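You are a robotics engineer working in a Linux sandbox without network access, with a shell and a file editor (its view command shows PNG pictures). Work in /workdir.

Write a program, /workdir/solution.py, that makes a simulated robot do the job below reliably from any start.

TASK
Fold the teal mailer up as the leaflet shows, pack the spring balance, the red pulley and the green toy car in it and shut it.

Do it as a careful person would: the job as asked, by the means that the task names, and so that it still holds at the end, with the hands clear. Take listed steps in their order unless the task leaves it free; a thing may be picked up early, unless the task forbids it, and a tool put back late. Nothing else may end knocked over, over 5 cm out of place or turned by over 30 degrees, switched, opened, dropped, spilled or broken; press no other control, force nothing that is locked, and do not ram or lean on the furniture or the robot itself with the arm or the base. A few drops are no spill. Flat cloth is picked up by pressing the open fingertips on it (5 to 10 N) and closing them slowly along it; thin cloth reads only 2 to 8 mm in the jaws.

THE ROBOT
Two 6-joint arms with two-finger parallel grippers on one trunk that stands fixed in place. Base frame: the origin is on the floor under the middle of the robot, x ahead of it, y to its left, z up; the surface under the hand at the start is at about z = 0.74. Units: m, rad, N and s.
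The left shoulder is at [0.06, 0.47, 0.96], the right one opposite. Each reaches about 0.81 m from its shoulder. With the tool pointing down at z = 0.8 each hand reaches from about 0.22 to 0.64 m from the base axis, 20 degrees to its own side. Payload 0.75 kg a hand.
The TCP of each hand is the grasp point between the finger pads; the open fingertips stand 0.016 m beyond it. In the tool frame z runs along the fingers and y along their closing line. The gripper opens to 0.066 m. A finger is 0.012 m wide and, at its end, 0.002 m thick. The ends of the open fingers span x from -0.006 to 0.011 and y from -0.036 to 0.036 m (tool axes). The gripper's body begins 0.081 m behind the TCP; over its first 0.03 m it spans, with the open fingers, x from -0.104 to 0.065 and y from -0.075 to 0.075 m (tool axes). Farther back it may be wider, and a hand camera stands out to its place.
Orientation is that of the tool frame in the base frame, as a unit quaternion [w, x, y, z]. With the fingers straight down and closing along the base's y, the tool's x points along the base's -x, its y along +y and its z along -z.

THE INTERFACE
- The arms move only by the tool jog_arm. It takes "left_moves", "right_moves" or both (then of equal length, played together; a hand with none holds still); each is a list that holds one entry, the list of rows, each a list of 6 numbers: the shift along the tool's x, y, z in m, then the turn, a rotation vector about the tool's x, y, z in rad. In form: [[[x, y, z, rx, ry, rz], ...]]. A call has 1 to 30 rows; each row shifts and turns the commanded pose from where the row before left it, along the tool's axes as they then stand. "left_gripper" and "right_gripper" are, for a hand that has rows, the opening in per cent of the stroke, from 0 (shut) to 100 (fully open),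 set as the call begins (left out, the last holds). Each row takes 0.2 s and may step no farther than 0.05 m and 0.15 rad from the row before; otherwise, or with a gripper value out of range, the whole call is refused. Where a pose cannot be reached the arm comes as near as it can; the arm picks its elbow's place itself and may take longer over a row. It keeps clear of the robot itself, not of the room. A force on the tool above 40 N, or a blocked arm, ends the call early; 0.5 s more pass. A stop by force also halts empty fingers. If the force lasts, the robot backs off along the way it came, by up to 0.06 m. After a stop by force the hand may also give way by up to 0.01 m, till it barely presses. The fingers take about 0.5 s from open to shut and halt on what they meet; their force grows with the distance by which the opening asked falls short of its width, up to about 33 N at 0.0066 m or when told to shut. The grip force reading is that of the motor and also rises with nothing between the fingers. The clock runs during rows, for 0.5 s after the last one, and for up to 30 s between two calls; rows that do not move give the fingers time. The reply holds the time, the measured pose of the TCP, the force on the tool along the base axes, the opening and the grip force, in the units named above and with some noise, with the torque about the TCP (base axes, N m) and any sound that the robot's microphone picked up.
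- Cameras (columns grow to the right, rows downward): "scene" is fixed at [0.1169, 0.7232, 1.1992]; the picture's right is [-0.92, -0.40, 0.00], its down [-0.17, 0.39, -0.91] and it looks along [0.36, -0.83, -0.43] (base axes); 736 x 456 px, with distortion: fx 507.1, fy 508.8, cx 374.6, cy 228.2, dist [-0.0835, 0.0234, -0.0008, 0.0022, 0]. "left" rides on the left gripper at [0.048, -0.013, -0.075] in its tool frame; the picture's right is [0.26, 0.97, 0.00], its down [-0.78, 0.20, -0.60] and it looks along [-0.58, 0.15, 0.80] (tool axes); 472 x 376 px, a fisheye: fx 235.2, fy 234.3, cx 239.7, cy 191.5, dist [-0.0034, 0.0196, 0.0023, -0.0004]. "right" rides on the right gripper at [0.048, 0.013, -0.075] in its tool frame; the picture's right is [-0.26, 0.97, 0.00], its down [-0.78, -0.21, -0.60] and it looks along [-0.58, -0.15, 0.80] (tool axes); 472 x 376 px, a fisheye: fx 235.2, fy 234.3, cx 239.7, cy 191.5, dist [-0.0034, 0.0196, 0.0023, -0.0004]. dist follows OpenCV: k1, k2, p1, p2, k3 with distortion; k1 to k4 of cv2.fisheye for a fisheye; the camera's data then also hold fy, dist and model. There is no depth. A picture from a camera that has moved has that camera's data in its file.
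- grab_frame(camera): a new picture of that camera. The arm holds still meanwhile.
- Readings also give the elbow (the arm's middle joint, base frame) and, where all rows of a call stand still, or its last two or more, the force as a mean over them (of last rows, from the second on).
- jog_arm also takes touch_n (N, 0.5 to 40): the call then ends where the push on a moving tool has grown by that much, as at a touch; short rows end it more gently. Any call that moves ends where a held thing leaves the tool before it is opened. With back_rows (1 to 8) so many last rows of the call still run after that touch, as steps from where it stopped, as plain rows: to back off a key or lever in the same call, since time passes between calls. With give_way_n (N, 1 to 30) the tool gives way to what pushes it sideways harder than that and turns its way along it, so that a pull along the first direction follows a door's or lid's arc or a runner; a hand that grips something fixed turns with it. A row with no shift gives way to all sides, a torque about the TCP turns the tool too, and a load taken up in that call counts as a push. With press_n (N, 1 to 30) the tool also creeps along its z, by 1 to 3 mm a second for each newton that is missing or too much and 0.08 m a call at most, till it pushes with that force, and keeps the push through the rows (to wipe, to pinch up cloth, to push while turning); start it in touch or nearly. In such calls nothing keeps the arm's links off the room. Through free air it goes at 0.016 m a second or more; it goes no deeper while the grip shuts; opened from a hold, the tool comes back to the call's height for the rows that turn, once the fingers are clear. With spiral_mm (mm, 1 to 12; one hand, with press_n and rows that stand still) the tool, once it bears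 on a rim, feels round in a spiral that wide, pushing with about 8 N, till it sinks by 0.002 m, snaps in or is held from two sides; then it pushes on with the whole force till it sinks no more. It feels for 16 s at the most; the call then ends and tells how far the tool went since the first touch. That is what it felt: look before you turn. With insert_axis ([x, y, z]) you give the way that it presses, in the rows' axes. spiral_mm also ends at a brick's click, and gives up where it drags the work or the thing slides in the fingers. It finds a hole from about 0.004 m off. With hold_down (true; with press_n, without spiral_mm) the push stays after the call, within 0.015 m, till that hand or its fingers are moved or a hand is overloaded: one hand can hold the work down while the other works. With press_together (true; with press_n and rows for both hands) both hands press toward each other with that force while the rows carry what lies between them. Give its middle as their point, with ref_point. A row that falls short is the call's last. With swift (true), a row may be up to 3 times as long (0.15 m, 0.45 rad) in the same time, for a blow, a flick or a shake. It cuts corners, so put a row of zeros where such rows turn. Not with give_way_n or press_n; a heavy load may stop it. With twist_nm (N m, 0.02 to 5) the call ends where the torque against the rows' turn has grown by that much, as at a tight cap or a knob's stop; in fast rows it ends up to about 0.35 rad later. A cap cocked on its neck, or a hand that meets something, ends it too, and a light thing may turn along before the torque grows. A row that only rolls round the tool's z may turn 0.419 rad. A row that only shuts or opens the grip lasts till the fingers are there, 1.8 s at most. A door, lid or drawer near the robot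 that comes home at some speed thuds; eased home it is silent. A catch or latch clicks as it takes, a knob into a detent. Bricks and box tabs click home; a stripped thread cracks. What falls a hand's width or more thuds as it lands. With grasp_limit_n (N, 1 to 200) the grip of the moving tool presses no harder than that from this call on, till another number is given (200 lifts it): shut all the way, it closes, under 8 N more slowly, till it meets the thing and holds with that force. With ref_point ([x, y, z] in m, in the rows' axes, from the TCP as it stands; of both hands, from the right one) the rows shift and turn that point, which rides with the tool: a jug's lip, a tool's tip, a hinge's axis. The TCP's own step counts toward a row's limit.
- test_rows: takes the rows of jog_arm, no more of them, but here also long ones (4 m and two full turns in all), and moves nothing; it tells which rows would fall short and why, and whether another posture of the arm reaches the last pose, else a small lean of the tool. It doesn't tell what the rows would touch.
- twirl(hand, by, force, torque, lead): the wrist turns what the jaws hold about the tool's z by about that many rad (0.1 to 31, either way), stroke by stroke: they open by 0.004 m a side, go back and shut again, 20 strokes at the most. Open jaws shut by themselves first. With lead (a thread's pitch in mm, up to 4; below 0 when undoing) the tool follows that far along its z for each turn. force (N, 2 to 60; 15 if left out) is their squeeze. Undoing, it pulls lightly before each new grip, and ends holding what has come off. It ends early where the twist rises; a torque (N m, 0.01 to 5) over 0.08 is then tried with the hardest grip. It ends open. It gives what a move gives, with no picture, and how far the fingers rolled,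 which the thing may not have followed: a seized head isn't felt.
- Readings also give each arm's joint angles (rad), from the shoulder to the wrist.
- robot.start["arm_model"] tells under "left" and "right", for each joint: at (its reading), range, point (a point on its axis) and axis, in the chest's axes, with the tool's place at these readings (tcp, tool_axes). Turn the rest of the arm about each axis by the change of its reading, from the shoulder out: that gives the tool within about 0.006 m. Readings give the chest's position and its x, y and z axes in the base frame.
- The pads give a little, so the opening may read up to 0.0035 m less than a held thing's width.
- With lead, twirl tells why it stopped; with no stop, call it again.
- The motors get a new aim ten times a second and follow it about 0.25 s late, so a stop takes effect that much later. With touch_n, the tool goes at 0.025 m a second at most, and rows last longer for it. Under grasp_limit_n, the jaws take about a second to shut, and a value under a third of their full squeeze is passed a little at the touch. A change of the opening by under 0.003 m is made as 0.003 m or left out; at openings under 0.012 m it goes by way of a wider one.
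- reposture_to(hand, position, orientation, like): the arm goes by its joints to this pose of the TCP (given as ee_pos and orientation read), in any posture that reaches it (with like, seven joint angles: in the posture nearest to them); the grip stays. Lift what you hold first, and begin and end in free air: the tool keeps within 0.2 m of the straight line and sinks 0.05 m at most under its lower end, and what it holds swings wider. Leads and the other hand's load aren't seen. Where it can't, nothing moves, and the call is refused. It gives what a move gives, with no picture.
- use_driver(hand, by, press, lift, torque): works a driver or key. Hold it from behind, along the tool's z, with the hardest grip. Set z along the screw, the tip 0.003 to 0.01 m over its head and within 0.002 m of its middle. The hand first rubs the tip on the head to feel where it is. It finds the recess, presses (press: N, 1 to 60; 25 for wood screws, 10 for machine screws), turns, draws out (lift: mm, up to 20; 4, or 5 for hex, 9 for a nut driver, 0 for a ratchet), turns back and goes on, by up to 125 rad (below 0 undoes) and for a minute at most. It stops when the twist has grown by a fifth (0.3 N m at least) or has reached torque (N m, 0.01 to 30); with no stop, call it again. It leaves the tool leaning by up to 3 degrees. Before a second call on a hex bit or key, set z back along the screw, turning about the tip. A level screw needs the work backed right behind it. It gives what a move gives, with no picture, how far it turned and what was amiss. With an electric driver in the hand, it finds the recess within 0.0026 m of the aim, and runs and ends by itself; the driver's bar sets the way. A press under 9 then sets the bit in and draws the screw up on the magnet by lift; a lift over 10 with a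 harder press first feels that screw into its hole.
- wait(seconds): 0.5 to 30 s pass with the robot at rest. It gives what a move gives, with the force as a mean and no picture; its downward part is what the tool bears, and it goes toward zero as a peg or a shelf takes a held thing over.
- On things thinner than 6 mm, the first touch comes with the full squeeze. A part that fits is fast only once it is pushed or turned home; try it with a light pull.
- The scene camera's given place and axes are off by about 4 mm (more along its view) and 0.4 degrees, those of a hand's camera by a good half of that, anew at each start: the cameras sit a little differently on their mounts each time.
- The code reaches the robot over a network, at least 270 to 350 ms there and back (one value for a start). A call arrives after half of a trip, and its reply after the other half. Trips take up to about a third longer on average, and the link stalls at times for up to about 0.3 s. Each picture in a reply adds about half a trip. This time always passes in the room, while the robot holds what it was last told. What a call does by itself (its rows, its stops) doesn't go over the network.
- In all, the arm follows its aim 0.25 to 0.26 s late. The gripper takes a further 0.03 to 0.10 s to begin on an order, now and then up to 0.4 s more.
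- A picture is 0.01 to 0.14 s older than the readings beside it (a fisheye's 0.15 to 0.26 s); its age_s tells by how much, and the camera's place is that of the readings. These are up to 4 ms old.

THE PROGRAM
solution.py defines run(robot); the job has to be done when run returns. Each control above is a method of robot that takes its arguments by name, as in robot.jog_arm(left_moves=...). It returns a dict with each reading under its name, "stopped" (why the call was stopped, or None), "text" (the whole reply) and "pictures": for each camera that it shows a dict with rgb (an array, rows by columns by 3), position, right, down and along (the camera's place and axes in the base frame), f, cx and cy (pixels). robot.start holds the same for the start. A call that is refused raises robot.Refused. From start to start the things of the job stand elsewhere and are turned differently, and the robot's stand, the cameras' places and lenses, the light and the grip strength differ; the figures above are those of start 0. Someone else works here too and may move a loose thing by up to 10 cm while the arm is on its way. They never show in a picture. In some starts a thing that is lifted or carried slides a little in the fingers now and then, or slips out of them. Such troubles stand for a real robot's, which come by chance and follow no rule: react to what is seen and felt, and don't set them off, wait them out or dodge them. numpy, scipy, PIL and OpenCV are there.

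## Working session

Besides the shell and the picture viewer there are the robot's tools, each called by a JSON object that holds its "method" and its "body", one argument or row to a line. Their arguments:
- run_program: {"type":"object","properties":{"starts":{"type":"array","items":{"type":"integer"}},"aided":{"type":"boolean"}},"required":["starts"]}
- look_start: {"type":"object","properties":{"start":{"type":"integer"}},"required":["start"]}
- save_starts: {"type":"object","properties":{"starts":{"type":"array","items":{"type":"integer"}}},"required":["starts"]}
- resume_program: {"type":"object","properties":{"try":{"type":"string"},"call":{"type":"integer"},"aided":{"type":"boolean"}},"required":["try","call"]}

Start 0 reads:
clock: 0.0
left_ee_pos: [0.2771, 0.0812, 1.0607]
left_orientation: [-0.004, 0.003, 1.0, 0.006]
left_force: [0.4, 0.5, 0.1]
left_wrist_torque: [0.03, 0.02, -0.01]
left_finger_gap: 0.066
left_grasp_force: 0.0
left_joint angles: [1.061, 0.316, 0.0, 1.141, 0.0, 1.698, 1.056]
left_elbow: [0.133, 0.3391, 1.2271]
right_ee_pos: [0.3639, -0.2635, 1.0657]
right_orientation: [-0.006, -0.001, 1.0, -0.004]
right_force: [0.3, -0.7, -0.4]
right_wrist_torque: [0.01, -0.01, 0.0]
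right_finger_gap: 0.066
right_grasp_force: 0.1
right_joint angles: [0.597, 0.038, 0.0, 1.506, 0.0, 1.613, 0.593]
right_elbow: [0.118, -0.4302, 1.2579]
chest position: [0.0, 0.0001, 0.9601]
chest axes: [[1.0, -0.0004, 0.0], [0.0004, 1.0, 0.0], [0.0, 0.0, 1.0]]
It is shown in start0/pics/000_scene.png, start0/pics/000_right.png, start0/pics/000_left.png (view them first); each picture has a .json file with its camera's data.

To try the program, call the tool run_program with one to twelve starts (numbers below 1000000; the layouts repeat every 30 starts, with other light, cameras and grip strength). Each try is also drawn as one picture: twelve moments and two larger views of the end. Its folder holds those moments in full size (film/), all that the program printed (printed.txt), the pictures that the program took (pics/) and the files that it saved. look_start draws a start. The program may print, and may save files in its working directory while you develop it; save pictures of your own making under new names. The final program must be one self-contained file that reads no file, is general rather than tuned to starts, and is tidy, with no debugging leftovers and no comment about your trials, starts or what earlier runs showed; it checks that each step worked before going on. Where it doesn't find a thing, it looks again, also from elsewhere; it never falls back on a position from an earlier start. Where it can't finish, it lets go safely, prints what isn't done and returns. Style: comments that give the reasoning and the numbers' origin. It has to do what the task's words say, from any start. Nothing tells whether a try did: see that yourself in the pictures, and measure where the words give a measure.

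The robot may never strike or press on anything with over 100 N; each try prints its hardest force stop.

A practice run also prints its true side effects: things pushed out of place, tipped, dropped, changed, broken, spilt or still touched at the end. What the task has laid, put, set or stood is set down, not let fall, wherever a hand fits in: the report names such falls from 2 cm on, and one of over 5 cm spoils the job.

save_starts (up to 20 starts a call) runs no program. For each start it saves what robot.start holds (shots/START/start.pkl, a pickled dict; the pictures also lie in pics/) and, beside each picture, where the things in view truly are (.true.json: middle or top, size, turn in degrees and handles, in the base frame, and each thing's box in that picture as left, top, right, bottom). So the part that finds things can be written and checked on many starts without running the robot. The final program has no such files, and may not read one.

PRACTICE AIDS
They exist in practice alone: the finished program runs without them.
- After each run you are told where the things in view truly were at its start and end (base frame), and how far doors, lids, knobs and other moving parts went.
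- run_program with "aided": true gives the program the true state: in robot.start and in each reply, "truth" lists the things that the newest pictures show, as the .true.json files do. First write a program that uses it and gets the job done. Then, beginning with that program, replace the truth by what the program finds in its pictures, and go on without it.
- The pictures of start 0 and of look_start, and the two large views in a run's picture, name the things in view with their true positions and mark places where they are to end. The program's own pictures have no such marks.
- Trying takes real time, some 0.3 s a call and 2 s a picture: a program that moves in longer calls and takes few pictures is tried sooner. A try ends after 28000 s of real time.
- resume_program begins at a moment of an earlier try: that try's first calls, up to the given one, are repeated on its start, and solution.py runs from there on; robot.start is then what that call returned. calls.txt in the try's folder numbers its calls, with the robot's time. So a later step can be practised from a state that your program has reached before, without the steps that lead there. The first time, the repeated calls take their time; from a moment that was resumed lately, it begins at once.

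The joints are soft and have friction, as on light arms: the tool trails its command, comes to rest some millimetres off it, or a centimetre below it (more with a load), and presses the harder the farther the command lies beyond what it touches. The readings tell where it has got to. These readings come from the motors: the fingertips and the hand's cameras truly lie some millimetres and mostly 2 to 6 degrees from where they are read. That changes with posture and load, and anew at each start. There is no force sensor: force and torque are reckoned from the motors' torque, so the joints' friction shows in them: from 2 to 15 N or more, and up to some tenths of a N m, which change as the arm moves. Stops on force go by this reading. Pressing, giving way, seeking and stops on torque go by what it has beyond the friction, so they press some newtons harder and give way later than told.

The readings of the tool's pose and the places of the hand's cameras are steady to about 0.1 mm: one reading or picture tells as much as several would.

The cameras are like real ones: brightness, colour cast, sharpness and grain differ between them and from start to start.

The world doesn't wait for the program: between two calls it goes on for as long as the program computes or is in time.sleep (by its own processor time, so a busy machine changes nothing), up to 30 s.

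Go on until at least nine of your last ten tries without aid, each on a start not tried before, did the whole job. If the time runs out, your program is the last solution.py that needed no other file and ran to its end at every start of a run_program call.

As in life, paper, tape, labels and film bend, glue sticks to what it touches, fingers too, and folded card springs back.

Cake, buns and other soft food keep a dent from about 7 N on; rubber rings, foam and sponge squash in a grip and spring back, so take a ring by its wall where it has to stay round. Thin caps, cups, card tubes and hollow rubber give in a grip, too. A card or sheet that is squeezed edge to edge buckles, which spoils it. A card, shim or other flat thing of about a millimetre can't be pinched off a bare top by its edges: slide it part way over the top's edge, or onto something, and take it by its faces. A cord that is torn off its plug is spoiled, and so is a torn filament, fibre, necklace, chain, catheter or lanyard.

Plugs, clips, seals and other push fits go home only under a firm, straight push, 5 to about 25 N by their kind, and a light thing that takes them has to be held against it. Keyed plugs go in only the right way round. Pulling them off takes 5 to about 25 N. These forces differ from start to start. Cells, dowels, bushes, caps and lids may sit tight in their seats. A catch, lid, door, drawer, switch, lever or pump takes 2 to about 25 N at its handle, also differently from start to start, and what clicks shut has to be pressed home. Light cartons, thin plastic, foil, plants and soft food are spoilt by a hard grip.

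```bash
cd /workdir; ls -laR . | head -50; cat start0/pics/*.json; nproc; free -g; python3 -V
```

```text
.:
total 16
drwxr-xr-x  4 agent agent 4096 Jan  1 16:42 .
drwxr-xr-x 22 root  root  4096 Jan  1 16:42 ..
drwxr-xr-x  2 agent agent 4096 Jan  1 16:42 pics
drwxr-xr-x  3 agent agent 4096 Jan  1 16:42 start0

./pics:
total 8
drwxr-xr-x 2 agent agent 4096 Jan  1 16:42 .
drwxr-xr-x 4 agent agent 4096 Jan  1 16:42 ..

./start0:
total 12
drwxr-xr-x 3 agent agent 4096 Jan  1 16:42 .
drwxr-xr-x 4 agent agent 4096 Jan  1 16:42 ..
drwxr-xr-x 2 agent agent 4096 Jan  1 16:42 pics

./start0/pics:
total 948
drwxr-xr-x 2 agent agent   4096 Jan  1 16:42 .
drwxr-xr-x 3 agent agent   4096 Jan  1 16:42 ..
-rw-r--r-- 1 agent agent    274 Jan  1  1970 000_left.json
-rw-r--r-- 1 agent agent 264641 Jan  1  1970 000_left.png
-rw-r--r-- 1 agent agent    276 Jan  1  1970 000_right.json
-rw-r--r-- 1 agent agent 255417 Jan  1  1970 000_right.png
-rw-r--r-- 1 agent agent    277 Jan  1  1970 000_scene.json
-rw-r--r-- 1 agent agent 423159 Jan  1  1970 000_scene.png
{"position": [0.2302, 0.068, 1.1349], "right": [-0.2511, 0.9679, 0.0142], "down": [0.7812, 0.1939, 0.5933], "along": [0.5714, 0.1602, -0.8048], "f": 235.2, "cx": 239.7, "cy": 191.5, "fy": 234.3, "dist": [-0.0034, 0.0196, 0.0023, -0.0004], "model": "fisheye", "age_s": 0.243}{"position": [0.3172, -0.2502, 1.1415], "right": [0.2536, 0.9673, -0.0117], "down": [0.784, -0.1985, 0.5882], "along": [0.5666, -0.1583, -0.8086], "f": 235.2, "cx": 239.7, "cy": 191.5, "fy": 234.3, "dist": [-0.0034, 0.0196, 0.0023, -0.0004], "model": "fisheye", "age_s": 0.22}{"position": [0.1169, 0.7232, 1.1992], "right": [-0.9153, -0.4028, 0.0], "down": [-0.1713, 0.3892, -0.9051], "along": [0.3646, -0.8284, -0.4253], "f": 507.1, "cx": 374.6, "cy": 228.2, "fy": 508.8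, "dist": [-0.0835, 0.0234, -0.0008, 0.0022, 0], "model": "radial", "age_s": 0.11}2
               total        used        free      shared  buff/cache   available
Mem:               3           0           3           0           0           3
Swap:              0           0           0
Python 3.13.15
```

View /workdir/start0/pics/000_scene.png

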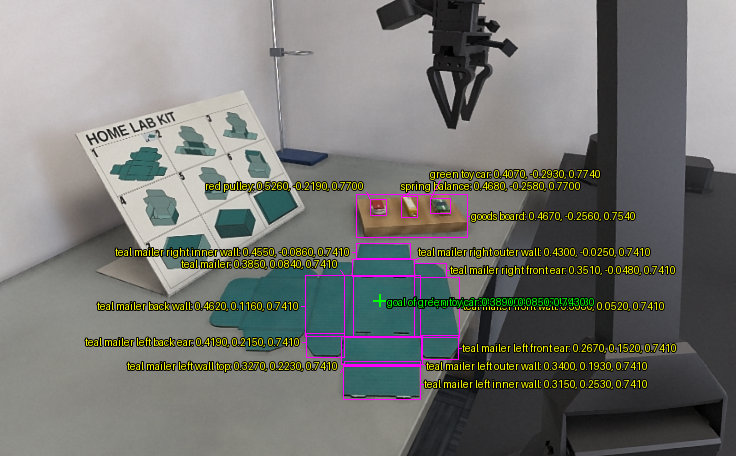

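View /workdir/start0/pics/000_left.png

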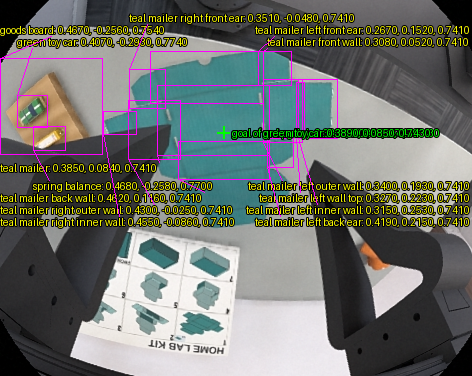

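View /workdir/start0/pics/000_right.png

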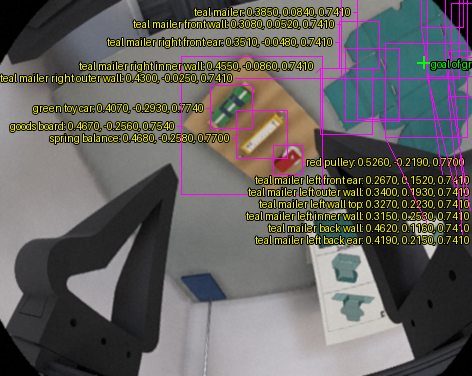

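{"method": "save_starts", "body": {
  "starts": [0,1,2,3,4,5,6,7,8,9,10,11,12,13,14,15,16,17,18,19]
}}

```text
shots/0: start.pkl, pics/000_scene.true.json, pics/000_right.true.json, pics/000_left.true.json
shots/1: start.pkl, pics/000_scene.true.json, pics/000_right.true.json, pics/000_left.true.json
shots/2: start.pkl, pics/000_scene.true.json, pics/000_right.true.json, pics/000_left.true.json
shots/3: start.pkl, pics/000_scene.true.json, pics/000_right.true.json, pics/000_left.true.json
shots/4: start.pkl, pics/000_scene.true.json, pics/000_right.true.json, pics/000_left.true.json
shots/5: start.pkl, pics/000_scene.true.json, pics/000_right.true.json, pics/000_left.true.json
shots/6: start.pkl, pics/000_scene.true.json, pics/000_right.true.json, pics/000_left.true.json
shots/7: start.pkl, pics/000_scene.true.json, pics/000_right.true.json, pics/000_left.true.json
shots/8: start.pkl, pics/000_scene.true.json, pics/000_right.true.json, pics/000_left.true.json
shots/9: start.pkl, pics/000_scene.true.json, pics/000_right.true.json, pics/000_left.true.json
shots/10: start.pkl, pics/000_scene.true.json, pics/000_right.true.json, pics/000_left.true.json
shots/11: start.pkl, pics/000_scene.true.json, pics/000_right.true.json, pics/000_left.true.json
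shots/12: start.pkl, pics/000_scene.true.json, pics/000_right.true.json, pics/000_left.true.json
shots/13: start.pkl, pics/000_scene.true.json, pics/000_right.true.json, pics/000_left.true.json
shots/14: start.pkl, pics/000_scene.true.json, pics/000_right.true.json, pics/000_left.true.json
shots/15: start.pkl, pics/000_scene.true.json, pics/000_right.true.json, pics/000_left.true.json
shots/16: start.pkl, pics/000_scene.true.json, pics/000_right.true.json, pics/000_left.true.json
shots/17: start.pkl, pics/000_scene.true.json, pics/000_right.true.json, pics/000_left.true.json
shots/18: start.pkl, pics/000_scene.true.json, pics/000_right.true.json, pics/000_left.true.json
shots/19: start.pkl, pics/000_scene.true.json, pics/000_right.true.json, pics/000_left.true.json
```

```bash
cd /workdir; ls shots/0 shots/0/pics; cat shots/0/pics/000_scene.true.json; echo; python3 -c "
import pickle
s=pickle.load(open('shots/0/start.pkl','rb'))
for k,v in s.items():
    if k!='pictures': print(k,':',v)
for k,v in s['pictures'].items():
    print(k,{a:(b if a!='rgb' else b.shape) for a,b in v.items()})
"; pip list 2>/dev/null
```

```text
shots/0:
pics
start.pkl

shots/0/pics:
000_left.json
000_left.png
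000_left.true.json
000_right.json
000_right.png
000_right.true.json
000_scene.json
000_scene.png
000_scene.true.json
{"time_s": 0.0, "things": [{"name": "teal mailer", "centre": [0.385, 0.084, 0.741], "size": [0.176, 0.108, 0.003], "yaw": -67.0, "tilt": 0, "foot_top_z": [0.74, 0.743], "box": [344, 275, 420, 337]}, {"name": "spring balance", "centre": [0.468, -0.258, 0.77], "size": [0.119, 0.02, 0.017], "yaw": -58.0, "tilt": 0, "foot_top_z": [0.762, 0.779], "box": [401, 196, 417, 217]}, {"name": "teal mailer inside", "top": [0.389, 0.085, 0.743], "size": [0.132, 0.081], "yaw": -67.0}, {"name": "red pulley", "centre": [0.526, -0.219, 0.77], "size": [0.051, 0.034, 0.017], "yaw": -58.0, "tilt": 0, "foot_top_z": [0.762, 0.779], "box": [370, 199, 386, 215]}, {"name": "green toy car", "centre": [0.407, -0.293, 0.774], "size": [0.076, 0.03, 0.016], "yaw": -58.0, "tilt": 0, "foot_top_z": [0.765, 0.782], "box": [430, 198, 450, 213]}, {"name": "teal mailer front wall", "centre": [0.308, 0.052, 0.741], "moves": "turns", "axis": [-0.38, 0.92, 0.0], "pivot": [0.335, 0.063, 0.741], "now": 0.0, "shut_open": [90.0, 0.0], "box": [414, 277, 459, 337]}, {"name": "teal mailer left front ear", "centre": [0.267, 0.152, 0.741], "handles": [[0.264, 0.171, 0.741]], "moves": "turns", "axis": [0.92, 0.38, 0.0], "pivot": [0.274, 0.13, 0.741], "now": -0.0, "shut_open": [90.0, 0.0], "box": [421, 335, 458, 359]}, {"name": "goods board", "centre": [0.467, -0.256, 0.754], "size": [0.16, 0.22, 0.029], "yaw": -58.0, "tilt": 0, "foot_top_z": [0.74, 0.769], "box": [356, 194, 467, 237]}, {"name": "teal mailer left outer wall", "centre": [0.34, 0.193, 0.741], "moves": "turns", "axis": [0.92, 0.38, 0.0], "pivot": [0.351, 0.165, 0.741], "now": -0.0, "shut_open": [90.0, 0.0], "box": [341, 336, 422, 364]}, {"name":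 "teal mailer left wall top", "centre": [0.327, 0.223, 0.741], "moves": "turns", "axis": [0.92, 0.38, 0.0], "pivot": [0.328, 0.22, 0.741], "now": 0.0, "shut_open": [90.0, 0.0], "box": [344, 361, 420, 366]}, {"name": "teal mailer right front ear", "centre": [0.351, -0.048, 0.741], "handles": [[0.361, -0.064, 0.741]], "moves": "turns", "axis": [-0.92, -0.38, 0.0], "pivot": [0.34, -0.027, 0.741], "now": -0.0, "shut_open": [90.0, 0.0], "box": [414, 263, 446, 277]}, {"name": "teal mailer left inner wall", "centre": [0.315, 0.253, 0.741], "handles": [[0.306, 0.272, 0.741]], "moves": "turns", "axis": [0.92, 0.38, 0.0], "pivot": [0.326, 0.226, 0.741], "now": 0.0, "shut_open": [90.0, 0.0], "box": [343, 365, 420, 399]}, {"name": "teal mailer back wall", "centre": [0.462, 0.116, 0.741], "moves": "turns", "axis": [0.38, -0.92, 0.0], "pivot": [0.435, 0.104, 0.741], "now": -0.0, "shut_open": [90.0, 0.0], "box": [305, 275, 353, 336]}, {"name": "teal mailer right outer wall", "centre": [0.43, -0.025, 0.741], "moves": "turns", "axis": [-0.92, -0.38, 0.0], "pivot": [0.419, 0.002, 0.741], "now": -0.0, "shut_open": [90.0, 0.0], "box": [352, 259, 414, 276]}, {"name": "teal mailer left back ear", "centre": [0.419, 0.215, 0.741], "handles": [[0.408, 0.231, 0.741]], "moves": "turns", "axis": [0.92, 0.38, 0.0], "pivot": [0.43, 0.194, 0.741], "now": 0.0, "shut_open": [90.0, 0.0], "box": [306, 333, 344, 357]}, {"name": "teal mailer right inner wall", "centre": [0.455, -0.086, 0.741], "handles": [[0.463, -0.105, 0.741]], "moves": "turns", "axis": [-0.92, -0.38, 0.0], "pivot": [0.444, -0.059, 0.741], "now": 0.0, "shut_open": [90.0, 0.0], "box": [356, 243, 410, 258]}]}
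stopped : None
text : clock: 0.0
left_ee_pos: [0.2771, 0.0812, 1.0607]
left_orientation: [-0.004, 0.003, 1.0, 0.006]
left_force: [0.4, 0.5, 0.1]
left_wrist_torque: [0.03, 0.02, -0.01]
left_finger_gap: 0.066
left_grasp_force: 0.0
left_joint angles: [1.061, 0.316, 0.0, 1.141, 0.0, 1.698, 1.056]
left_elbow: [0.133, 0.3391, 1.2271]
right_ee_pos: [0.3639, -0.2635, 1.0657]
right_orientation: [-0.006, -0.001, 1.0, -0.004]
right_force: [0.3, -0.7, -0.4]
right_wrist_torque: [0.01, -0.01, 0.0]
right_finger_gap: 0.066
right_grasp_force: 0.1
right_joint angles: [0.597, 0.038, 0.0, 1.506, 0.0, 1.613, 0.593]
right_elbow: [0.118, -0.4302, 1.2579]
chest position: [0.0, 0.0001, 0.9601]
chest axes: [[1.0, -0.0004, 0.0], [0.0004, 1.0, 0.0], [0.0, 0.0, 1.0]]
clock : 0.0
left_ee_pos : [0.2771, 0.0812, 1.0607]
left_orientation : [-0.004, 0.003, 1.0, 0.006]
left_force : [0.4, 0.5, 0.1]
left_wrist_torque : [0.03, 0.02, -0.01]
left_finger_gap : 0.066
left_grasp_force : 0.0
left_joint angles : [1.061, 0.316, 0.0, 1.141, 0.0, 1.698, 1.056]
left_elbow : [0.133, 0.3391, 1.2271]
right_ee_pos : [0.3639, -0.2635, 1.0657]
right_orientation : [-0.006, -0.001, 1.0, -0.004]
right_force : [0.3, -0.7, -0.4]
right_wrist_torque : [0.01, -0.01, 0.0]
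right_finger_gap : 0.066
right_grasp_force : 0.1
right_joint angles : [0.597, 0.038, 0.0, 1.506, 0.0, 1.613, 0.593]
right_elbow : [0.118, -0.4302, 1.2579]
chest position : [0.0, 0.0001, 0.9601]
chest axes : [[1.0, -0.0004, 0.0], [0.0004, 1.0, 0.0], [0.0, 0.0, 1.0]]
arm_model : {'left': {'at': [1.06116, 0.31625, 0.0, 1.14145, 0.0007, 1.69873, 1.05523], 'range': [[-3.05433, 3.05433], [-1.81514, 1.22173], [0.0, 0.0], [0.03491, 3.10669], [-3.05433, 3.05433], [-1.8326, 2.19911], [-3.05433, 3.05433]], 'point': [[0.06, 0.47, -0.048], [0.06, 0.47, 0.0], [0.06, 0.47, 0.0], [0.1331, 0.3391, 0.2666], [0.2301, 0.1657, 0.2892], [0.2785, 0.0789, 0.3005], [0.2777, 0.0803, 0.1957]], 'axis': [[0.0, 0.0, -1.0], [0.8729, 0.4878, 0.0], [0.0, 0.0, 0.0], [0.8729, 0.4878, 0.0], [-0.4847, 0.8674, -0.1129], [0.873, 0.4878, -0.0007], [0.0078, -0.0126, 0.9999]], 'slides': [False, False, False, False, False, False, False], 'tcp': [0.2771, 0.0815, 0.1007], 'tool_axes': [[-1.0, 0.0051, 0.0071], [0.0052, 0.9999, 0.0126], [-0.007, 0.0126, -0.9999]]}, 'right': {'at': [0.5976, 0.03805, 0.0, 1.50657, 0.0, 1.61286, 0.59411], 'range': [[-3.05433, 3.05433], [-1.81514, 1.22173], [0.0, 0.0], [0.03491, 3.10669], [-3.05433, 3.05433], [-1.8326, 2.19911], [-3.05433, 3.05433]], 'point': [[0.06, -0.47, -0.0481], [0.06, -0.47, 0.0], [0.06, -0.47, 0.0], [0.1186, -0.4301, 0.2975], [0.2839, -0.3176, 0.3028], [0.3665, -0.2614, 0.3054], [0.3652, -0.2623, 0.2006]], 'axis': [[0.0, 0.0, 1.0], [-0.5626, 0.8267, 0.0], [0.0, 0.0, 0.0], [-0.5626, 0.8267, 0.0], [0.8264, 0.5624, 0.0262], [-0.5626, 0.8267, 0.0], [-0.0131, -0.0089, -0.9999]], 'slides': [False, False, False, False, False, False, False], 'tcp': [0.364, -0.2632, 0.1057], 'tool_axes': [[-0.9999, -0.0025, 0.0123], [-0.0026, 1.0, -0.0089], [-0.0123, -0.0089, -0.9999]]}}
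scene {'position': array([0.1169, 0.7232, 1.1992]), 'right': array([-0.9153, -0.4028,  0.    ]), 'down': array([-0.1713,  0.3892, -0.9051]), 'along': array([ 0.3646, -0.8284, -0.4253]), 'f': 507.1, 'cx': 374.6, 'cy': 228.2, 'fy': 508.8, 'dist': array([-0.0835,  0.0234, -0.0008,  0.0022,  0.    ]), 'model': 'radial', 'age_s': 0.11, 'rgb': (456, 736, 3)}
right {'position': array([ 0.3172, -0.2502,  1.1415]), 'right': array([ 0.2536,  0.9673, -0.0117]), 'down': array([ 0.784 , -0.1985,  0.5882]), 'along': array([ 0.5666, -0.1583, -0.8086]), 'f': 235.2, 'cx': 239.7, 'cy': 191.5, 'fy': 234.3, 'dist': array([-0.0034,  0.0196,  0.0023, -0.0004]), 'model': 'fisheye', 'age_s': 0.22, 'rgb': (376, 472, 3)}
left {'position': array([0.2302, 0.068 , 1.1349]), 'right': array([-0.2511,  0.9679,  0.0142]), 'down': array([0.7812, 0.1939, 0.5933]), 'along': array([ 0.5714,  0.1602, -0.8048]), 'f': 235.2, 'cx': 239.7, 'cy': 191.5, 'fy': 234.3, 'dist': array([-0.0034,  0.0196,  0.0023, -0.0004]), 'model': 'fisheye', 'age_s': 0.243, 'rgb': (376, 472, 3)}
```

{"method": "save_starts", "body": {
  "starts": [20,21,22,23,24,25,26,27,28,29]
}}

```text
shots/20: start.pkl, pics/000_scene.true.json, pics/000_right.true.json, pics/000_left.true.json
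shots/21: start.pkl, pics/000_scene.true.json, pics/000_right.true.json, pics/000_left.true.json
shots/22: start.pkl, pics/000_scene.true.json, pics/000_right.true.json, pics/000_left.true.json
shots/23: start.pkl, pics/000_scene.true.json, pics/000_right.true.json, pics/000_left.true.json
shots/24: start.pkl, pics/000_scene.true.json, pics/000_right.true.json, pics/000_left.true.json
shots/25: start.pkl, pics/000_scene.true.json, pics/000_right.true.json, pics/000_left.true.json
shots/26: start.pkl, pics/000_scene.true.json, pics/000_right.true.json, pics/000_left.true.json
shots/27: start.pkl, pics/000_scene.true.json, pics/000_right.true.json, pics/000_left.true.json
shots/28: start.pkl, pics/000_scene.true.json, pics/000_right.true.json, pics/000_left.true.json
shots/29: start.pkl, pics/000_scene.true.json, pics/000_right.true.json, pics/000_left.true.json
```

```bash
cd /workdir; mkdir -p dev; cat > dev/a.py <<'E'
import json,pickle,numpy as np,cv2
for s in range(30):
    T={}
    for c in ['scene','left','right']:
        for t in json.load(open(f'shots/{s}/pics/000_{c}.true.json'))['things']: T[t['name']]=t
    st=pickle.load(open(f'shots/{s}/start.pkl','rb'))
    m=T['teal mailer']
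    print(s,m['centre'],m['size'],m['yaw'],'|',[(n[:6],T[n]['centre'],T[n]['size'],T[n]['yaw']) for n in ['goods board'] if n in T], st['pictures']['scene']['position'], st['chest position'])
    print('    ',[(n[:6],T[n]['centre'],T[n]['size'],T[n]['yaw']) for n in T if 'mailer' not in n and n!='goods board'])
ims=[cv2.imread(f'shots/{s}/pics/000_scene.png') for s in range(30)]
for k in range(3):
    a=[cv2.resize(i,None,fx=.8,fy=.8,interpolation=cv2.INTER_AREA) for i in ims[k*9:k*9+9]]
    cv2.imwrite(f'dev/m{k}.png',np.vstack([np.hstack(a[i*3:i*3+3]) for i in range(3)]))
E
python3 dev/a.py; python3 -c "
import cv2
i=cv2.imread('shots/0/pics/000_scene.png');cv2.imwrite('dev/z.png',cv2.resize(i[80:420,60:480],None,fx=3.5,fy=3.5,interpolation=cv2.INTER_CUBIC))"
```

```text
0 [0.385, 0.084, 0.741] [0.176, 0.108, 0.003] -67.0 | [('goods ', [0.467, -0.256, 0.754], [0.16, 0.22, 0.029], -58.0)] [0.1169 0.7232 1.1992] [0.0, 0.0001, 0.9601]
     [('spring', [0.468, -0.258, 0.77], [0.119, 0.02, 0.017], -58.0), ('red pu', [0.526, -0.219, 0.77], [0.051, 0.034, 0.017], -58.0), ('green ', [0.407, -0.293, 0.774], [0.076, 0.03, 0.016], -58.0)]
1 [0.346, 0.104, 0.741] [0.176, 0.108, 0.003] -104.0 | [('goods ', [0.532, -0.315, 0.754], [0.16, 0.22, 0.029], -89.0)] [0.2786 0.7596 1.2485] [-0.0002, 0.0, 0.9599]
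     [('spring', [0.532, -0.317, 0.77], [0.119, 0.02, 0.017], -89.0), ('red pu', [0.602, -0.314, 0.77], [0.051, 0.034, 0.017], -89.0), ('green ', [0.462, -0.316, 0.774], [0.076, 0.03, 0.016], -89.0)]
2 [0.366, 0.119, 0.741] [0.176, 0.108, 0.003] -63.0 | [('goods ', [0.464, -0.249, 0.754], [0.16, 0.22, 0.029], -119.0)] [0.1245 0.7847 1.1352] [-0.0002, 0.0, 0.9599]Traceback (most recent call last):
  File "/workdir/dev/a.py", line 9, in <module>
    print('    ',[(n[:6],T[n]['centre'],T[n]['size'],T[n]['yaw']) for n in T if 'mailer' not in n and n!='goods board'])
                                        ~~~~^^^^^^^^
KeyError: 'size'
```

View /workdir/dev/m0.png

```text
The path /workdir/dev/m0.png does not exist. Please provide a valid path.
```

View /workdir/dev/z.png

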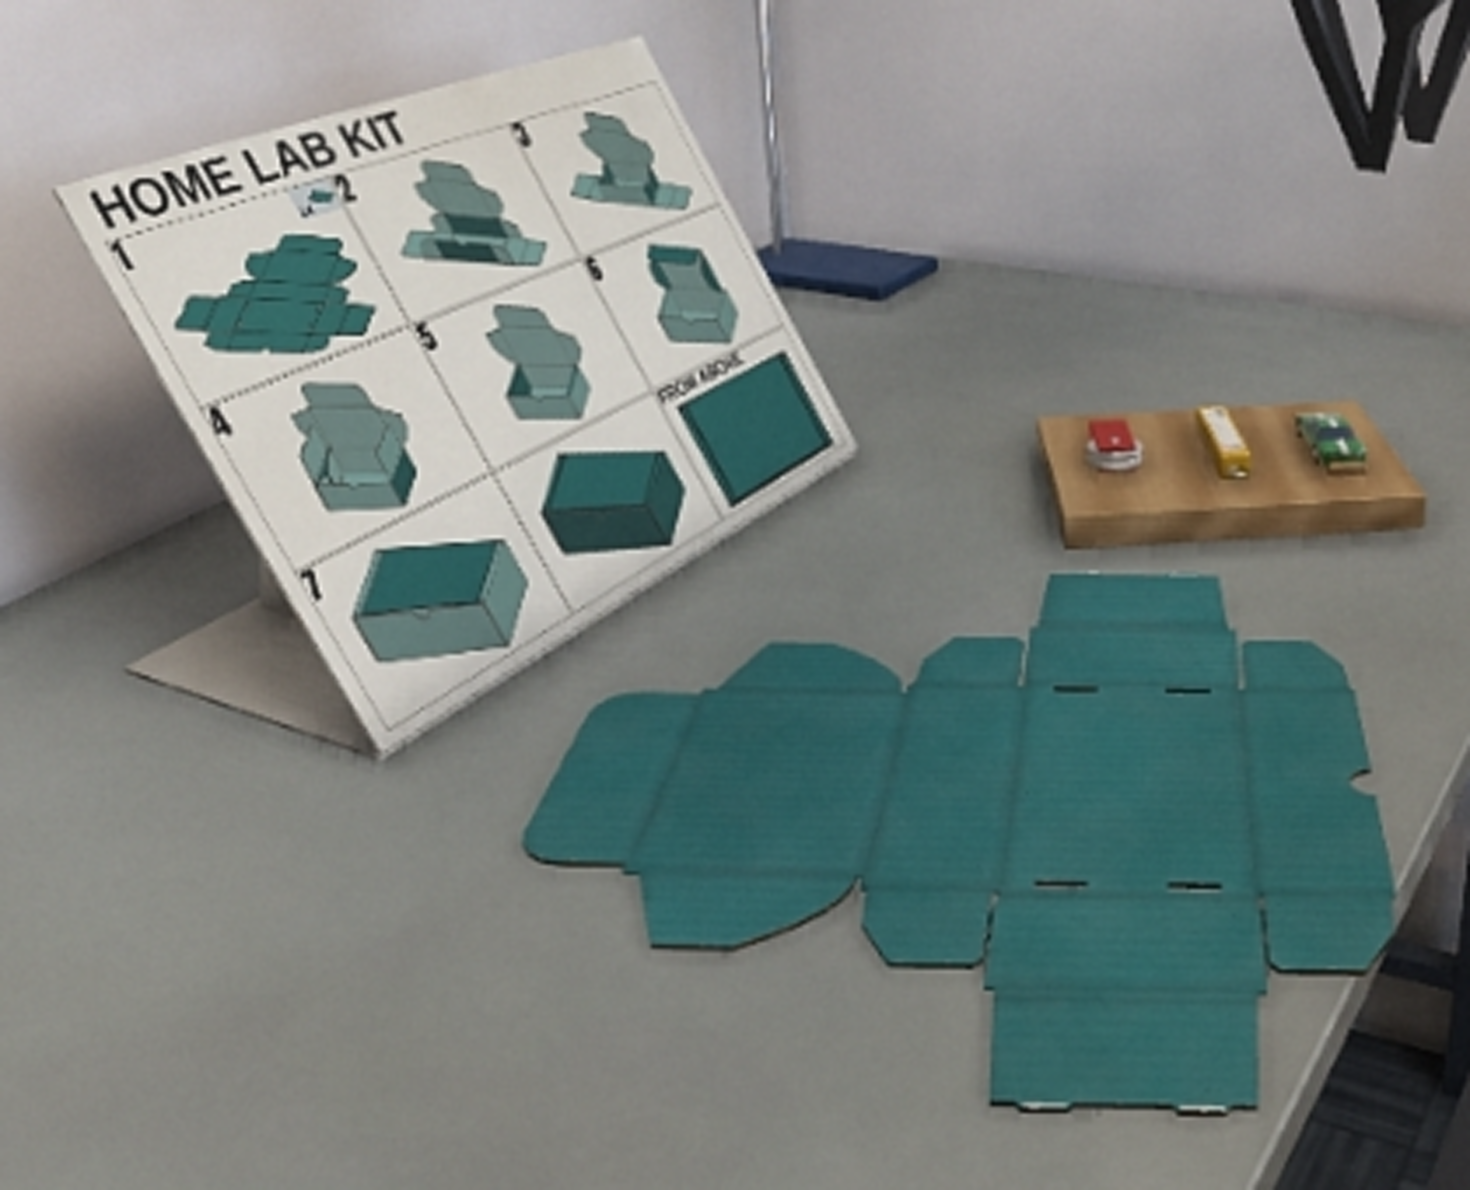

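```bash
cd /workdir; sed -i "s/T\[n\]\['centre'\],T\[n\]\['size'\],T\[n\]\['yaw'\]) for n in T/T[n].get('centre'),T[n].get('size'),T[n].get('yaw')) for n in T/; s/(n\[:6\],T\[n\].get/(n[:16],T[n].get/" dev/a.py; python3 dev/a.py
```

```text
0 [0.385, 0.084, 0.741] [0.176, 0.108, 0.003] -67.0 | [('goods ', [0.467, -0.256, 0.754], [0.16, 0.22, 0.029], -58.0)] [0.1169 0.7232 1.1992] [0.0, 0.0001, 0.9601]
     [('spring balance', [0.468, -0.258, 0.77], [0.119, 0.02, 0.017], -58.0), ('red pulley', [0.526, -0.219, 0.77], [0.051, 0.034, 0.017], -58.0), ('green toy car', [0.407, -0.293, 0.774], [0.076, 0.03, 0.016], -58.0)]
1 [0.346, 0.104, 0.741] [0.176, 0.108, 0.003] -104.0 | [('goods ', [0.532, -0.315, 0.754], [0.16, 0.22, 0.029], -89.0)] [0.2786 0.7596 1.2485] [-0.0002, 0.0, 0.9599]
     [('spring balance', [0.532, -0.317, 0.77], [0.119, 0.02, 0.017], -89.0), ('red pulley', [0.602, -0.314, 0.77], [0.051, 0.034, 0.017], -89.0), ('green toy car', [0.462, -0.316, 0.774], [0.076, 0.03, 0.016], -89.0)]
2 [0.366, 0.119, 0.741] [0.176, 0.108, 0.003] -63.0 | [('goods ', [0.464, -0.249, 0.754], [0.16, 0.22, 0.029], -119.0)] [0.1245 0.7847 1.1352] [-0.0002, 0.0, 0.9599]
     [('spring balance', [0.463, -0.251, 0.77], [0.119, 0.02, 0.017], -119.0), ('red pulley', [0.525, -0.283, 0.77], [0.051, 0.034, 0.017], -119.0), ('green toy car', [0.403, -0.215, 0.774], [0.076, 0.03, 0.016], -119.0), ('green car front ', [0.383, -0.231, 0.768], None, None), ('green car rear r', [0.405, -0.191, 0.768], None, None)]
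3 [0.3, 0.051, 0.741] [0.176, 0.108, 0.003] -92.0 | [] [0.1016 0.6696 1.2423] [0.0002, -0.0002, 0.9601]
     [('spring balance', [0.388, -0.348, 0.77], [0.119, 0.02, 0.017], -134.0), ('red pulley', [0.44, -0.396, 0.77], [0.051, 0.034, 0.017], -134.0), ('green toy car', [0.34, -0.297, 0.774], [0.076, 0.03, 0.016], -134.0)]
4 [0.355, 0.019, 0.741] [0.176, 0.108, 0.003] -88.0 | [] [-0.1836  0.4183  1.1821] [-0.0001, 0.0, 0.9598]
     [('spring balance', [0.48, -0.301, 0.77], [0.119, 0.02, 0.017], -132.0), ('red pulley', [0.533, -0.346, 0.77], [0.051, 0.034, 0.017], -132.0), ('green toy car', [0.429, -0.253, 0.774], [0.076, 0.03, 0.016], -132.0), ('green car front ', [0.406, -0.263, 0.768], None, None)]
5 [0.409, 0.173, 0.741] [0.176, 0.108, 0.003] -78.0 | [] [-0.0617  1.0383  1.3213] [-0.0001, -0.0, 0.9601]
     [('spring balance', [0.548, -0.241, 0.77], [0.119, 0.02, 0.017], 135.0), ('red pulley', [0.501, -0.292, 0.77], [0.051, 0.034, 0.017], 135.0), ('green toy car', [0.6, -0.193, 0.774], [0.076, 0.03, 0.016], 135.0)]
6 [0.35, 0.167, 0.741] [0.176, 0.108, 0.003] -77.0 | [] [0.5065 0.8959 1.1119] [0.0002, -0.0001, 0.9599]
     [('spring balance', [0.492, -0.224, 0.77], [0.119, 0.02, 0.017], 20.0), ('red pulley', [0.466, -0.159, 0.77], [0.051, 0.034, 0.017], 20.0), ('green toy car', [0.514, -0.291, 0.774], [0.076, 0.03, 0.016], 20.0)]
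7 [0.337, 0.187, 0.741] [0.176, 0.108, 0.003] -73.0 | [('goods ', [0.421, -0.319, 0.754], [0.16, 0.22, 0.029], 125.0)] [0.1812 0.8419 1.1882] [0.0001, 0.0, 0.9601]
     [('spring balance', [0.419, -0.317, 0.77], [0.119, 0.02, 0.017], 125.0), ('red pulley', [0.363, -0.359, 0.77], [0.051, 0.034, 0.017], 125.0), ('green toy car', [0.478, -0.279, 0.774], [0.076, 0.03, 0.016], 125.0)]
8 [0.35, 0.091, 0.741] [0.176, 0.108, 0.003] -67.0 | [('goods ', [0.454, -0.232, 0.754], [0.16, 0.22, 0.029], -58.0)] [0.2018 0.8777 1.0901] [0.0, 0.0, 0.9599]
     [('spring balance', [0.455, -0.234, 0.77], [0.119, 0.02, 0.017], -58.0), ('red pulley', [0.513, -0.195, 0.77], [0.051, 0.034, 0.017], -58.0), ('green toy car', [0.395, -0.269, 0.774], [0.076, 0.03, 0.016], -58.0)]
9 [0.358, 0.17, 0.741] [0.176, 0.108, 0.003] -107.0 | [('goods ', [0.379, -0.27, 0.754], [0.16, 0.22, 0.029], -32.0)] [0.1858 0.8369 1.102 ] [-0.0, -0.0, 0.96]
     [('spring balance', [0.381, -0.272, 0.77], [0.119, 0.02, 0.017], -32.0), ('red pulley', [0.416, -0.211, 0.77], [0.051, 0.034, 0.017], -32.0), ('green toy car', [0.342, -0.33, 0.774], [0.076, 0.03, 0.016], -32.0), ('green car front ', [0.367, -0.333, 0.768], None, None), ('green car rear l', [0.328, -0.309, 0.768], None, None)]
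10 [0.313, 0.082, 0.741] [0.176, 0.108, 0.003] -85.0 | [] [0.0766 0.7384 1.0619] [-0.0, -0.0001, 0.96]
     [('spring balance', [0.443, -0.359, 0.77], [0.119, 0.02, 0.017], -109.0), ('red pulley', [0.51, -0.379, 0.77], [0.051, 0.034, 0.017], -109.0), ('green toy car', [0.378, -0.334, 0.774], [0.076, 0.03, 0.016], -109.0), ('green car rear r', [0.376, -0.309, 0.768], None, None)]
11 [0.351, 0.073, 0.741] [0.176, 0.108, 0.003] -111.0 | [] [0.2543 1.1425 1.3193] [-0.0001, -0.0, 0.9601]
     [('spring balance', [0.522, -0.248, 0.77], [0.119, 0.02, 0.017], -91.0), ('red pulley', [0.592, -0.247, 0.77], [0.051, 0.034, 0.017], -91.0), ('green toy car', [0.452, -0.245, 0.774], [0.076, 0.03, 0.016], -91.0)]
12 [0.31, 0.051, 0.741] [0.176, 0.108, 0.003] -104.0 | [] [0.0869 0.6822 1.2665] [-0.0001, -0.0001, 0.96]
     [('spring balance', [0.402, -0.331, 0.77], [0.119, 0.02, 0.017], -115.0), ('red pulley', [0.467, -0.359, 0.77], [0.051, 0.034, 0.017], -115.0), ('green toy car', [0.34, -0.299, 0.774], [0.076, 0.03, 0.016], -115.0), ('green car front ', [0.321, -0.316, 0.768], None, None), ('green car rear r', [0.341, -0.274, 0.768], None, None)]
13 [0.275, 0.096, 0.741] [0.176, 0.108, 0.003] -124.0 | [('goods ', [0.4, -0.288, 0.754], [0.16, 0.22, 0.029], 127.0)] [0.1021 0.7655 1.0585] [-0.0001, 0.0002, 0.9599]
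     [('spring balance', [0.399, -0.286, 0.77], [0.119, 0.02, 0.017], 127.0), ('red pulley', [0.344, -0.329, 0.77], [0.051, 0.034, 0.017], 127.0), ('green toy car', [0.457, -0.246, 0.774], [0.076, 0.03, 0.016], 127.0)]
14 [0.307, 0.131, 0.741] [0.176, 0.108, 0.003] -95.0 | [('goods ', [0.461, -0.215, 0.754], [0.16, 0.22, 0.029], -24.0)] [0.1088 0.7772 1.208 ] [0.0, 0.0001, 0.96]
     [('spring balance', [0.464, -0.216, 0.77], [0.119, 0.02, 0.017], -24.0), ('red pulley', [0.49, -0.151, 0.77], [0.051, 0.034, 0.017], -24.0), ('green toy car', [0.433, -0.279, 0.774], [0.076, 0.03, 0.016], -24.0), ('green car rear l', [0.416, -0.26, 0.768], None, None), ('green car front ', [0.458, -0.279, 0.768], None, None)]
15 [0.367, 0.167, 0.741] [0.176, 0.108, 0.003] -80.0 | [] [0.1682 0.8462 1.0669] [0.0001, -0.0002, 0.9601]
     [('spring balance', [0.381, -0.239, 0.77], [0.119, 0.02, 0.017], 33.0), ('red pulley', [0.341, -0.182, 0.77], [0.051, 0.034, 0.017], 33.0), ('green toy car', [0.417, -0.299, 0.774], [0.076, 0.03, 0.016], 33.0)]
16 [0.276, 0.056, 0.741] [0.176, 0.108, 0.003] -73.0 | [('goods ', [0.416, -0.29, 0.754], [0.16, 0.22, 0.029], 172.0)] [0.0693 0.6806 1.2636] [0.0001, 0.0, 0.96]
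     [('spring balance', [0.413, -0.29, 0.77], [0.119, 0.02, 0.017], 172.0), ('red pulley', [0.406, -0.36, 0.77], [0.051, 0.034, 0.017], 172.0), ('green toy car', [0.426, -0.221, 0.774], [0.076, 0.03, 0.016], 172.0), ('green car front ', [0.404, -0.208, 0.768], None, None), ('green car rear r', [0.45, -0.214, 0.768], None, None)]
17 [0.307, 0.064, 0.741] [0.176, 0.108, 0.003] -108.0 | [('goods ', [0.427, -0.241, 0.754], [0.16, 0.22, 0.029], -105.0)] [0.2843 0.0432 1.7335] [0.0001, -0.0, 0.96]
     [('spring balance', [0.427, -0.243, 0.77], [0.119, 0.02, 0.017], -105.0), ('red pulley', [0.495, -0.26, 0.77], [0.051, 0.034, 0.017], -105.0), ('green toy car', [0.36, -0.222, 0.774], [0.076, 0.03, 0.016], -105.0), ('green car front ', [0.363, -0.247, 0.768], None, None), ('green car rear l', [0.376, -0.203, 0.768], None, None)]
18 [0.361, 0.218, 0.741] [0.176, 0.108, 0.003] -105.0 | [('goods ', [0.388, -0.14, 0.754], [0.16, 0.22, 0.029], -35.0)] [0.2899 1.2804 1.1077] [0.0001, 0.0001, 0.9599]
     [('spring balance', [0.391, -0.142, 0.77], [0.119, 0.02, 0.017], -35.0), ('red pulley', [0.429, -0.083, 0.77], [0.051, 0.034, 0.017], -35.0), ('green toy car', [0.349, -0.198, 0.774], [0.076, 0.03, 0.016], -35.0), ('green car rear l', [0.336, -0.177, 0.768], None, None), ('green car front ', [0.374, -0.203, 0.768], None, None)]
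19 [0.303, 0.12, 0.741] [0.176, 0.108, 0.003] -92.0 | [('goods ', [0.375, -0.282, 0.754], [0.16, 0.22, 0.029], -102.0)] [0.1797 0.2206 1.7654] [0.0002, 0.0001, 0.9599]
     [('spring balance', [0.375, -0.284, 0.77], [0.119, 0.02, 0.017], -102.0), ('red pulley', [0.444, -0.296, 0.77], [0.051, 0.034, 0.017], -102.0), ('green toy car', [0.307, -0.268, 0.774], [0.076, 0.03, 0.016], -102.0), ('green car front ', [0.292, -0.289, 0.768], None, None)]
20 [0.38, 0.157, 0.741] [0.176, 0.108, 0.003] -83.0 | [('goods ', [0.417, -0.226, 0.754], [0.16, 0.22, 0.029], 91.0)] [-0.2811  0.4819  1.1765] [-0.0001, 0.0001, 0.96]
     [('spring balance', [0.417, -0.223, 0.77], [0.119, 0.02, 0.017], 91.0), ('red pulley', [0.347, -0.226, 0.77], [0.051, 0.034, 0.017], 91.0), ('green toy car', [0.487, -0.225, 0.774], [0.076, 0.03, 0.016], 91.0)]
21 [0.308, 0.051, 0.741] [0.176, 0.108, 0.003] -113.0 | [('goods ', [0.365, -0.279, 0.754], [0.16, 0.22, 0.029], -10.0)] [0.306  0.7549 1.2101] [-0.0, -0.0001, 0.96]
     [('spring balance', [0.368, -0.28, 0.77], [0.119, 0.02, 0.017], -10.0), ('red pulley', [0.378, -0.211, 0.77], [0.051, 0.034, 0.017], -10.0), ('green toy car', [0.352, -0.348, 0.774], [0.076, 0.03, 0.016], -10.0), ('green car front ', [0.377, -0.342, 0.768], None, None), ('green car rear l', [0.332, -0.334, 0.768], None, None)]
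22 [0.327, 0.147, 0.741] [0.176, 0.108, 0.003] -75.0 | [] [0.1422 0.784  1.1777] [0.0001, 0.0, 0.9599]
     [('spring balance', [0.498, -0.235, 0.77], [0.119, 0.02, 0.017], -35.0), ('red pulley', [0.536, -0.176, 0.77], [0.051, 0.034, 0.017], -35.0), ('green toy car', [0.456, -0.291, 0.774], [0.076, 0.03, 0.016], -35.0), ('green car rear l', [0.443, -0.27, 0.768], None, None)]
23 [0.343, 0.072, 0.741] [0.176, 0.108, 0.003] -95.0 | [('goods ', [0.437, -0.339, 0.754], [0.16, 0.22, 0.029], 4.0)] [0.101  0.6973 1.221 ] [-0.0001, 0.0, 0.9602]
     [('spring balance', [0.44, -0.339, 0.77], [0.119, 0.02, 0.017], 4.0), ('red pulley', [0.433, -0.269, 0.77], [0.051, 0.034, 0.017], 4.0), ('green toy car', [0.442, -0.409, 0.774], [0.076, 0.03, 0.016], 4.0), ('green car rear l', [0.419, -0.4, 0.768], None, None), ('green car front ', [0.465, -0.397, 0.768], None, None)]
24 [0.354, 0.082, 0.741] [0.176, 0.108, 0.003] -92.0 | [] [0.2667 0.9379 1.0617] [-0.0001, 0.0001, 0.9599]
     [('spring balance', [0.49, -0.215, 0.77], [0.119, 0.02, 0.017], -65.0), ('red pulley', [0.553, -0.184, 0.77], [0.051, 0.034, 0.017], -65.0), ('green toy car', [0.425, -0.241, 0.774], [0.076, 0.03, 0.016], -65.0)]
25 [0.357, 0.169, 0.741] [0.176, 0.108, 0.003] -78.0 | [('goods ', [0.409, -0.287, 0.754], [0.16, 0.22, 0.029], 55.0)] [0.0437 0.785  1.143 ] [0.0001, -0.0001, 0.96]
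     [('spring balance', [0.41, -0.284, 0.77], [0.119, 0.02, 0.017], 55.0), ('red pulley', [0.352, -0.246, 0.77], [0.051, 0.034, 0.017], 55.0), ('green toy car', [0.466, -0.327, 0.774], [0.076, 0.03, 0.016], 55.0)]
26 [0.367, 0.124, 0.741] [0.176, 0.108, 0.003] -83.0 | [('goods ', [0.486, -0.277, 0.754], [0.16, 0.22, 0.029], -83.0)] [0.0453 0.777  1.1177] [-0.0003, 0.0, 0.9601]
     [('spring balance', [0.486, -0.279, 0.77], [0.119, 0.02, 0.017], -83.0), ('red pulley', [0.555, -0.268, 0.77], [0.051, 0.034, 0.017], -83.0), ('green toy car', [0.416, -0.286, 0.774], [0.076, 0.03, 0.016], -83.0)]
27 [0.321, 0.103, 0.741] [0.176, 0.108, 0.003] -70.0 | [('goods ', [0.481, -0.264, 0.754], [0.16, 0.22, 0.029], -22.0)] [0.0186 0.6656 1.2555] [0.0001, -0.0002, 0.9601]
     [('spring balance', [0.483, -0.266, 0.77], [0.119, 0.02, 0.017], -22.0), ('red pulley', [0.508, -0.2, 0.77], [0.051, 0.034, 0.017], -22.0), ('green toy car', [0.454, -0.329, 0.774], [0.076, 0.03, 0.016], -22.0)]
28 [0.313, 0.167, 0.741] [0.176, 0.108, 0.003] -76.0 | [('goods ', [0.468, -0.253, 0.754], [0.16, 0.22, 0.029], 32.0)] [ 0.1401 -0.0443  2.1101] [0.0001, -0.0001, 0.9599]
     [('spring balance', [0.47, -0.251, 0.77], [0.119, 0.02, 0.017], 32.0), ('red pulley', [0.431, -0.193, 0.77], [0.051, 0.034, 0.017], 32.0), ('green toy car', [0.505, -0.312, 0.774], [0.076, 0.03, 0.016], 32.0), ('green car rear l', [0.481, -0.315, 0.768], None, None)]
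29 [0.312, 0.103, 0.741] [0.176, 0.108, 0.003] -99.0 | [('goods ', [0.399, -0.226, 0.754], [0.16, 0.22, 0.029], -41.0)] [-0.0033  0.7477  1.1834] [0.0001, -0.0002, 0.9601]
     [('spring balance', [0.401, -0.228, 0.77], [0.119, 0.02, 0.017], -41.0), ('red pulley', [0.445, -0.174, 0.77], [0.051, 0.034, 0.017], -41.0), ('green toy car', [0.353, -0.279, 0.774], [0.076, 0.03, 0.016], -41.0), ('green car front ', [0.377, -0.287, 0.768], None, None), ('green car rear l', [0.342, -0.257, 0.768], None, None)]
```

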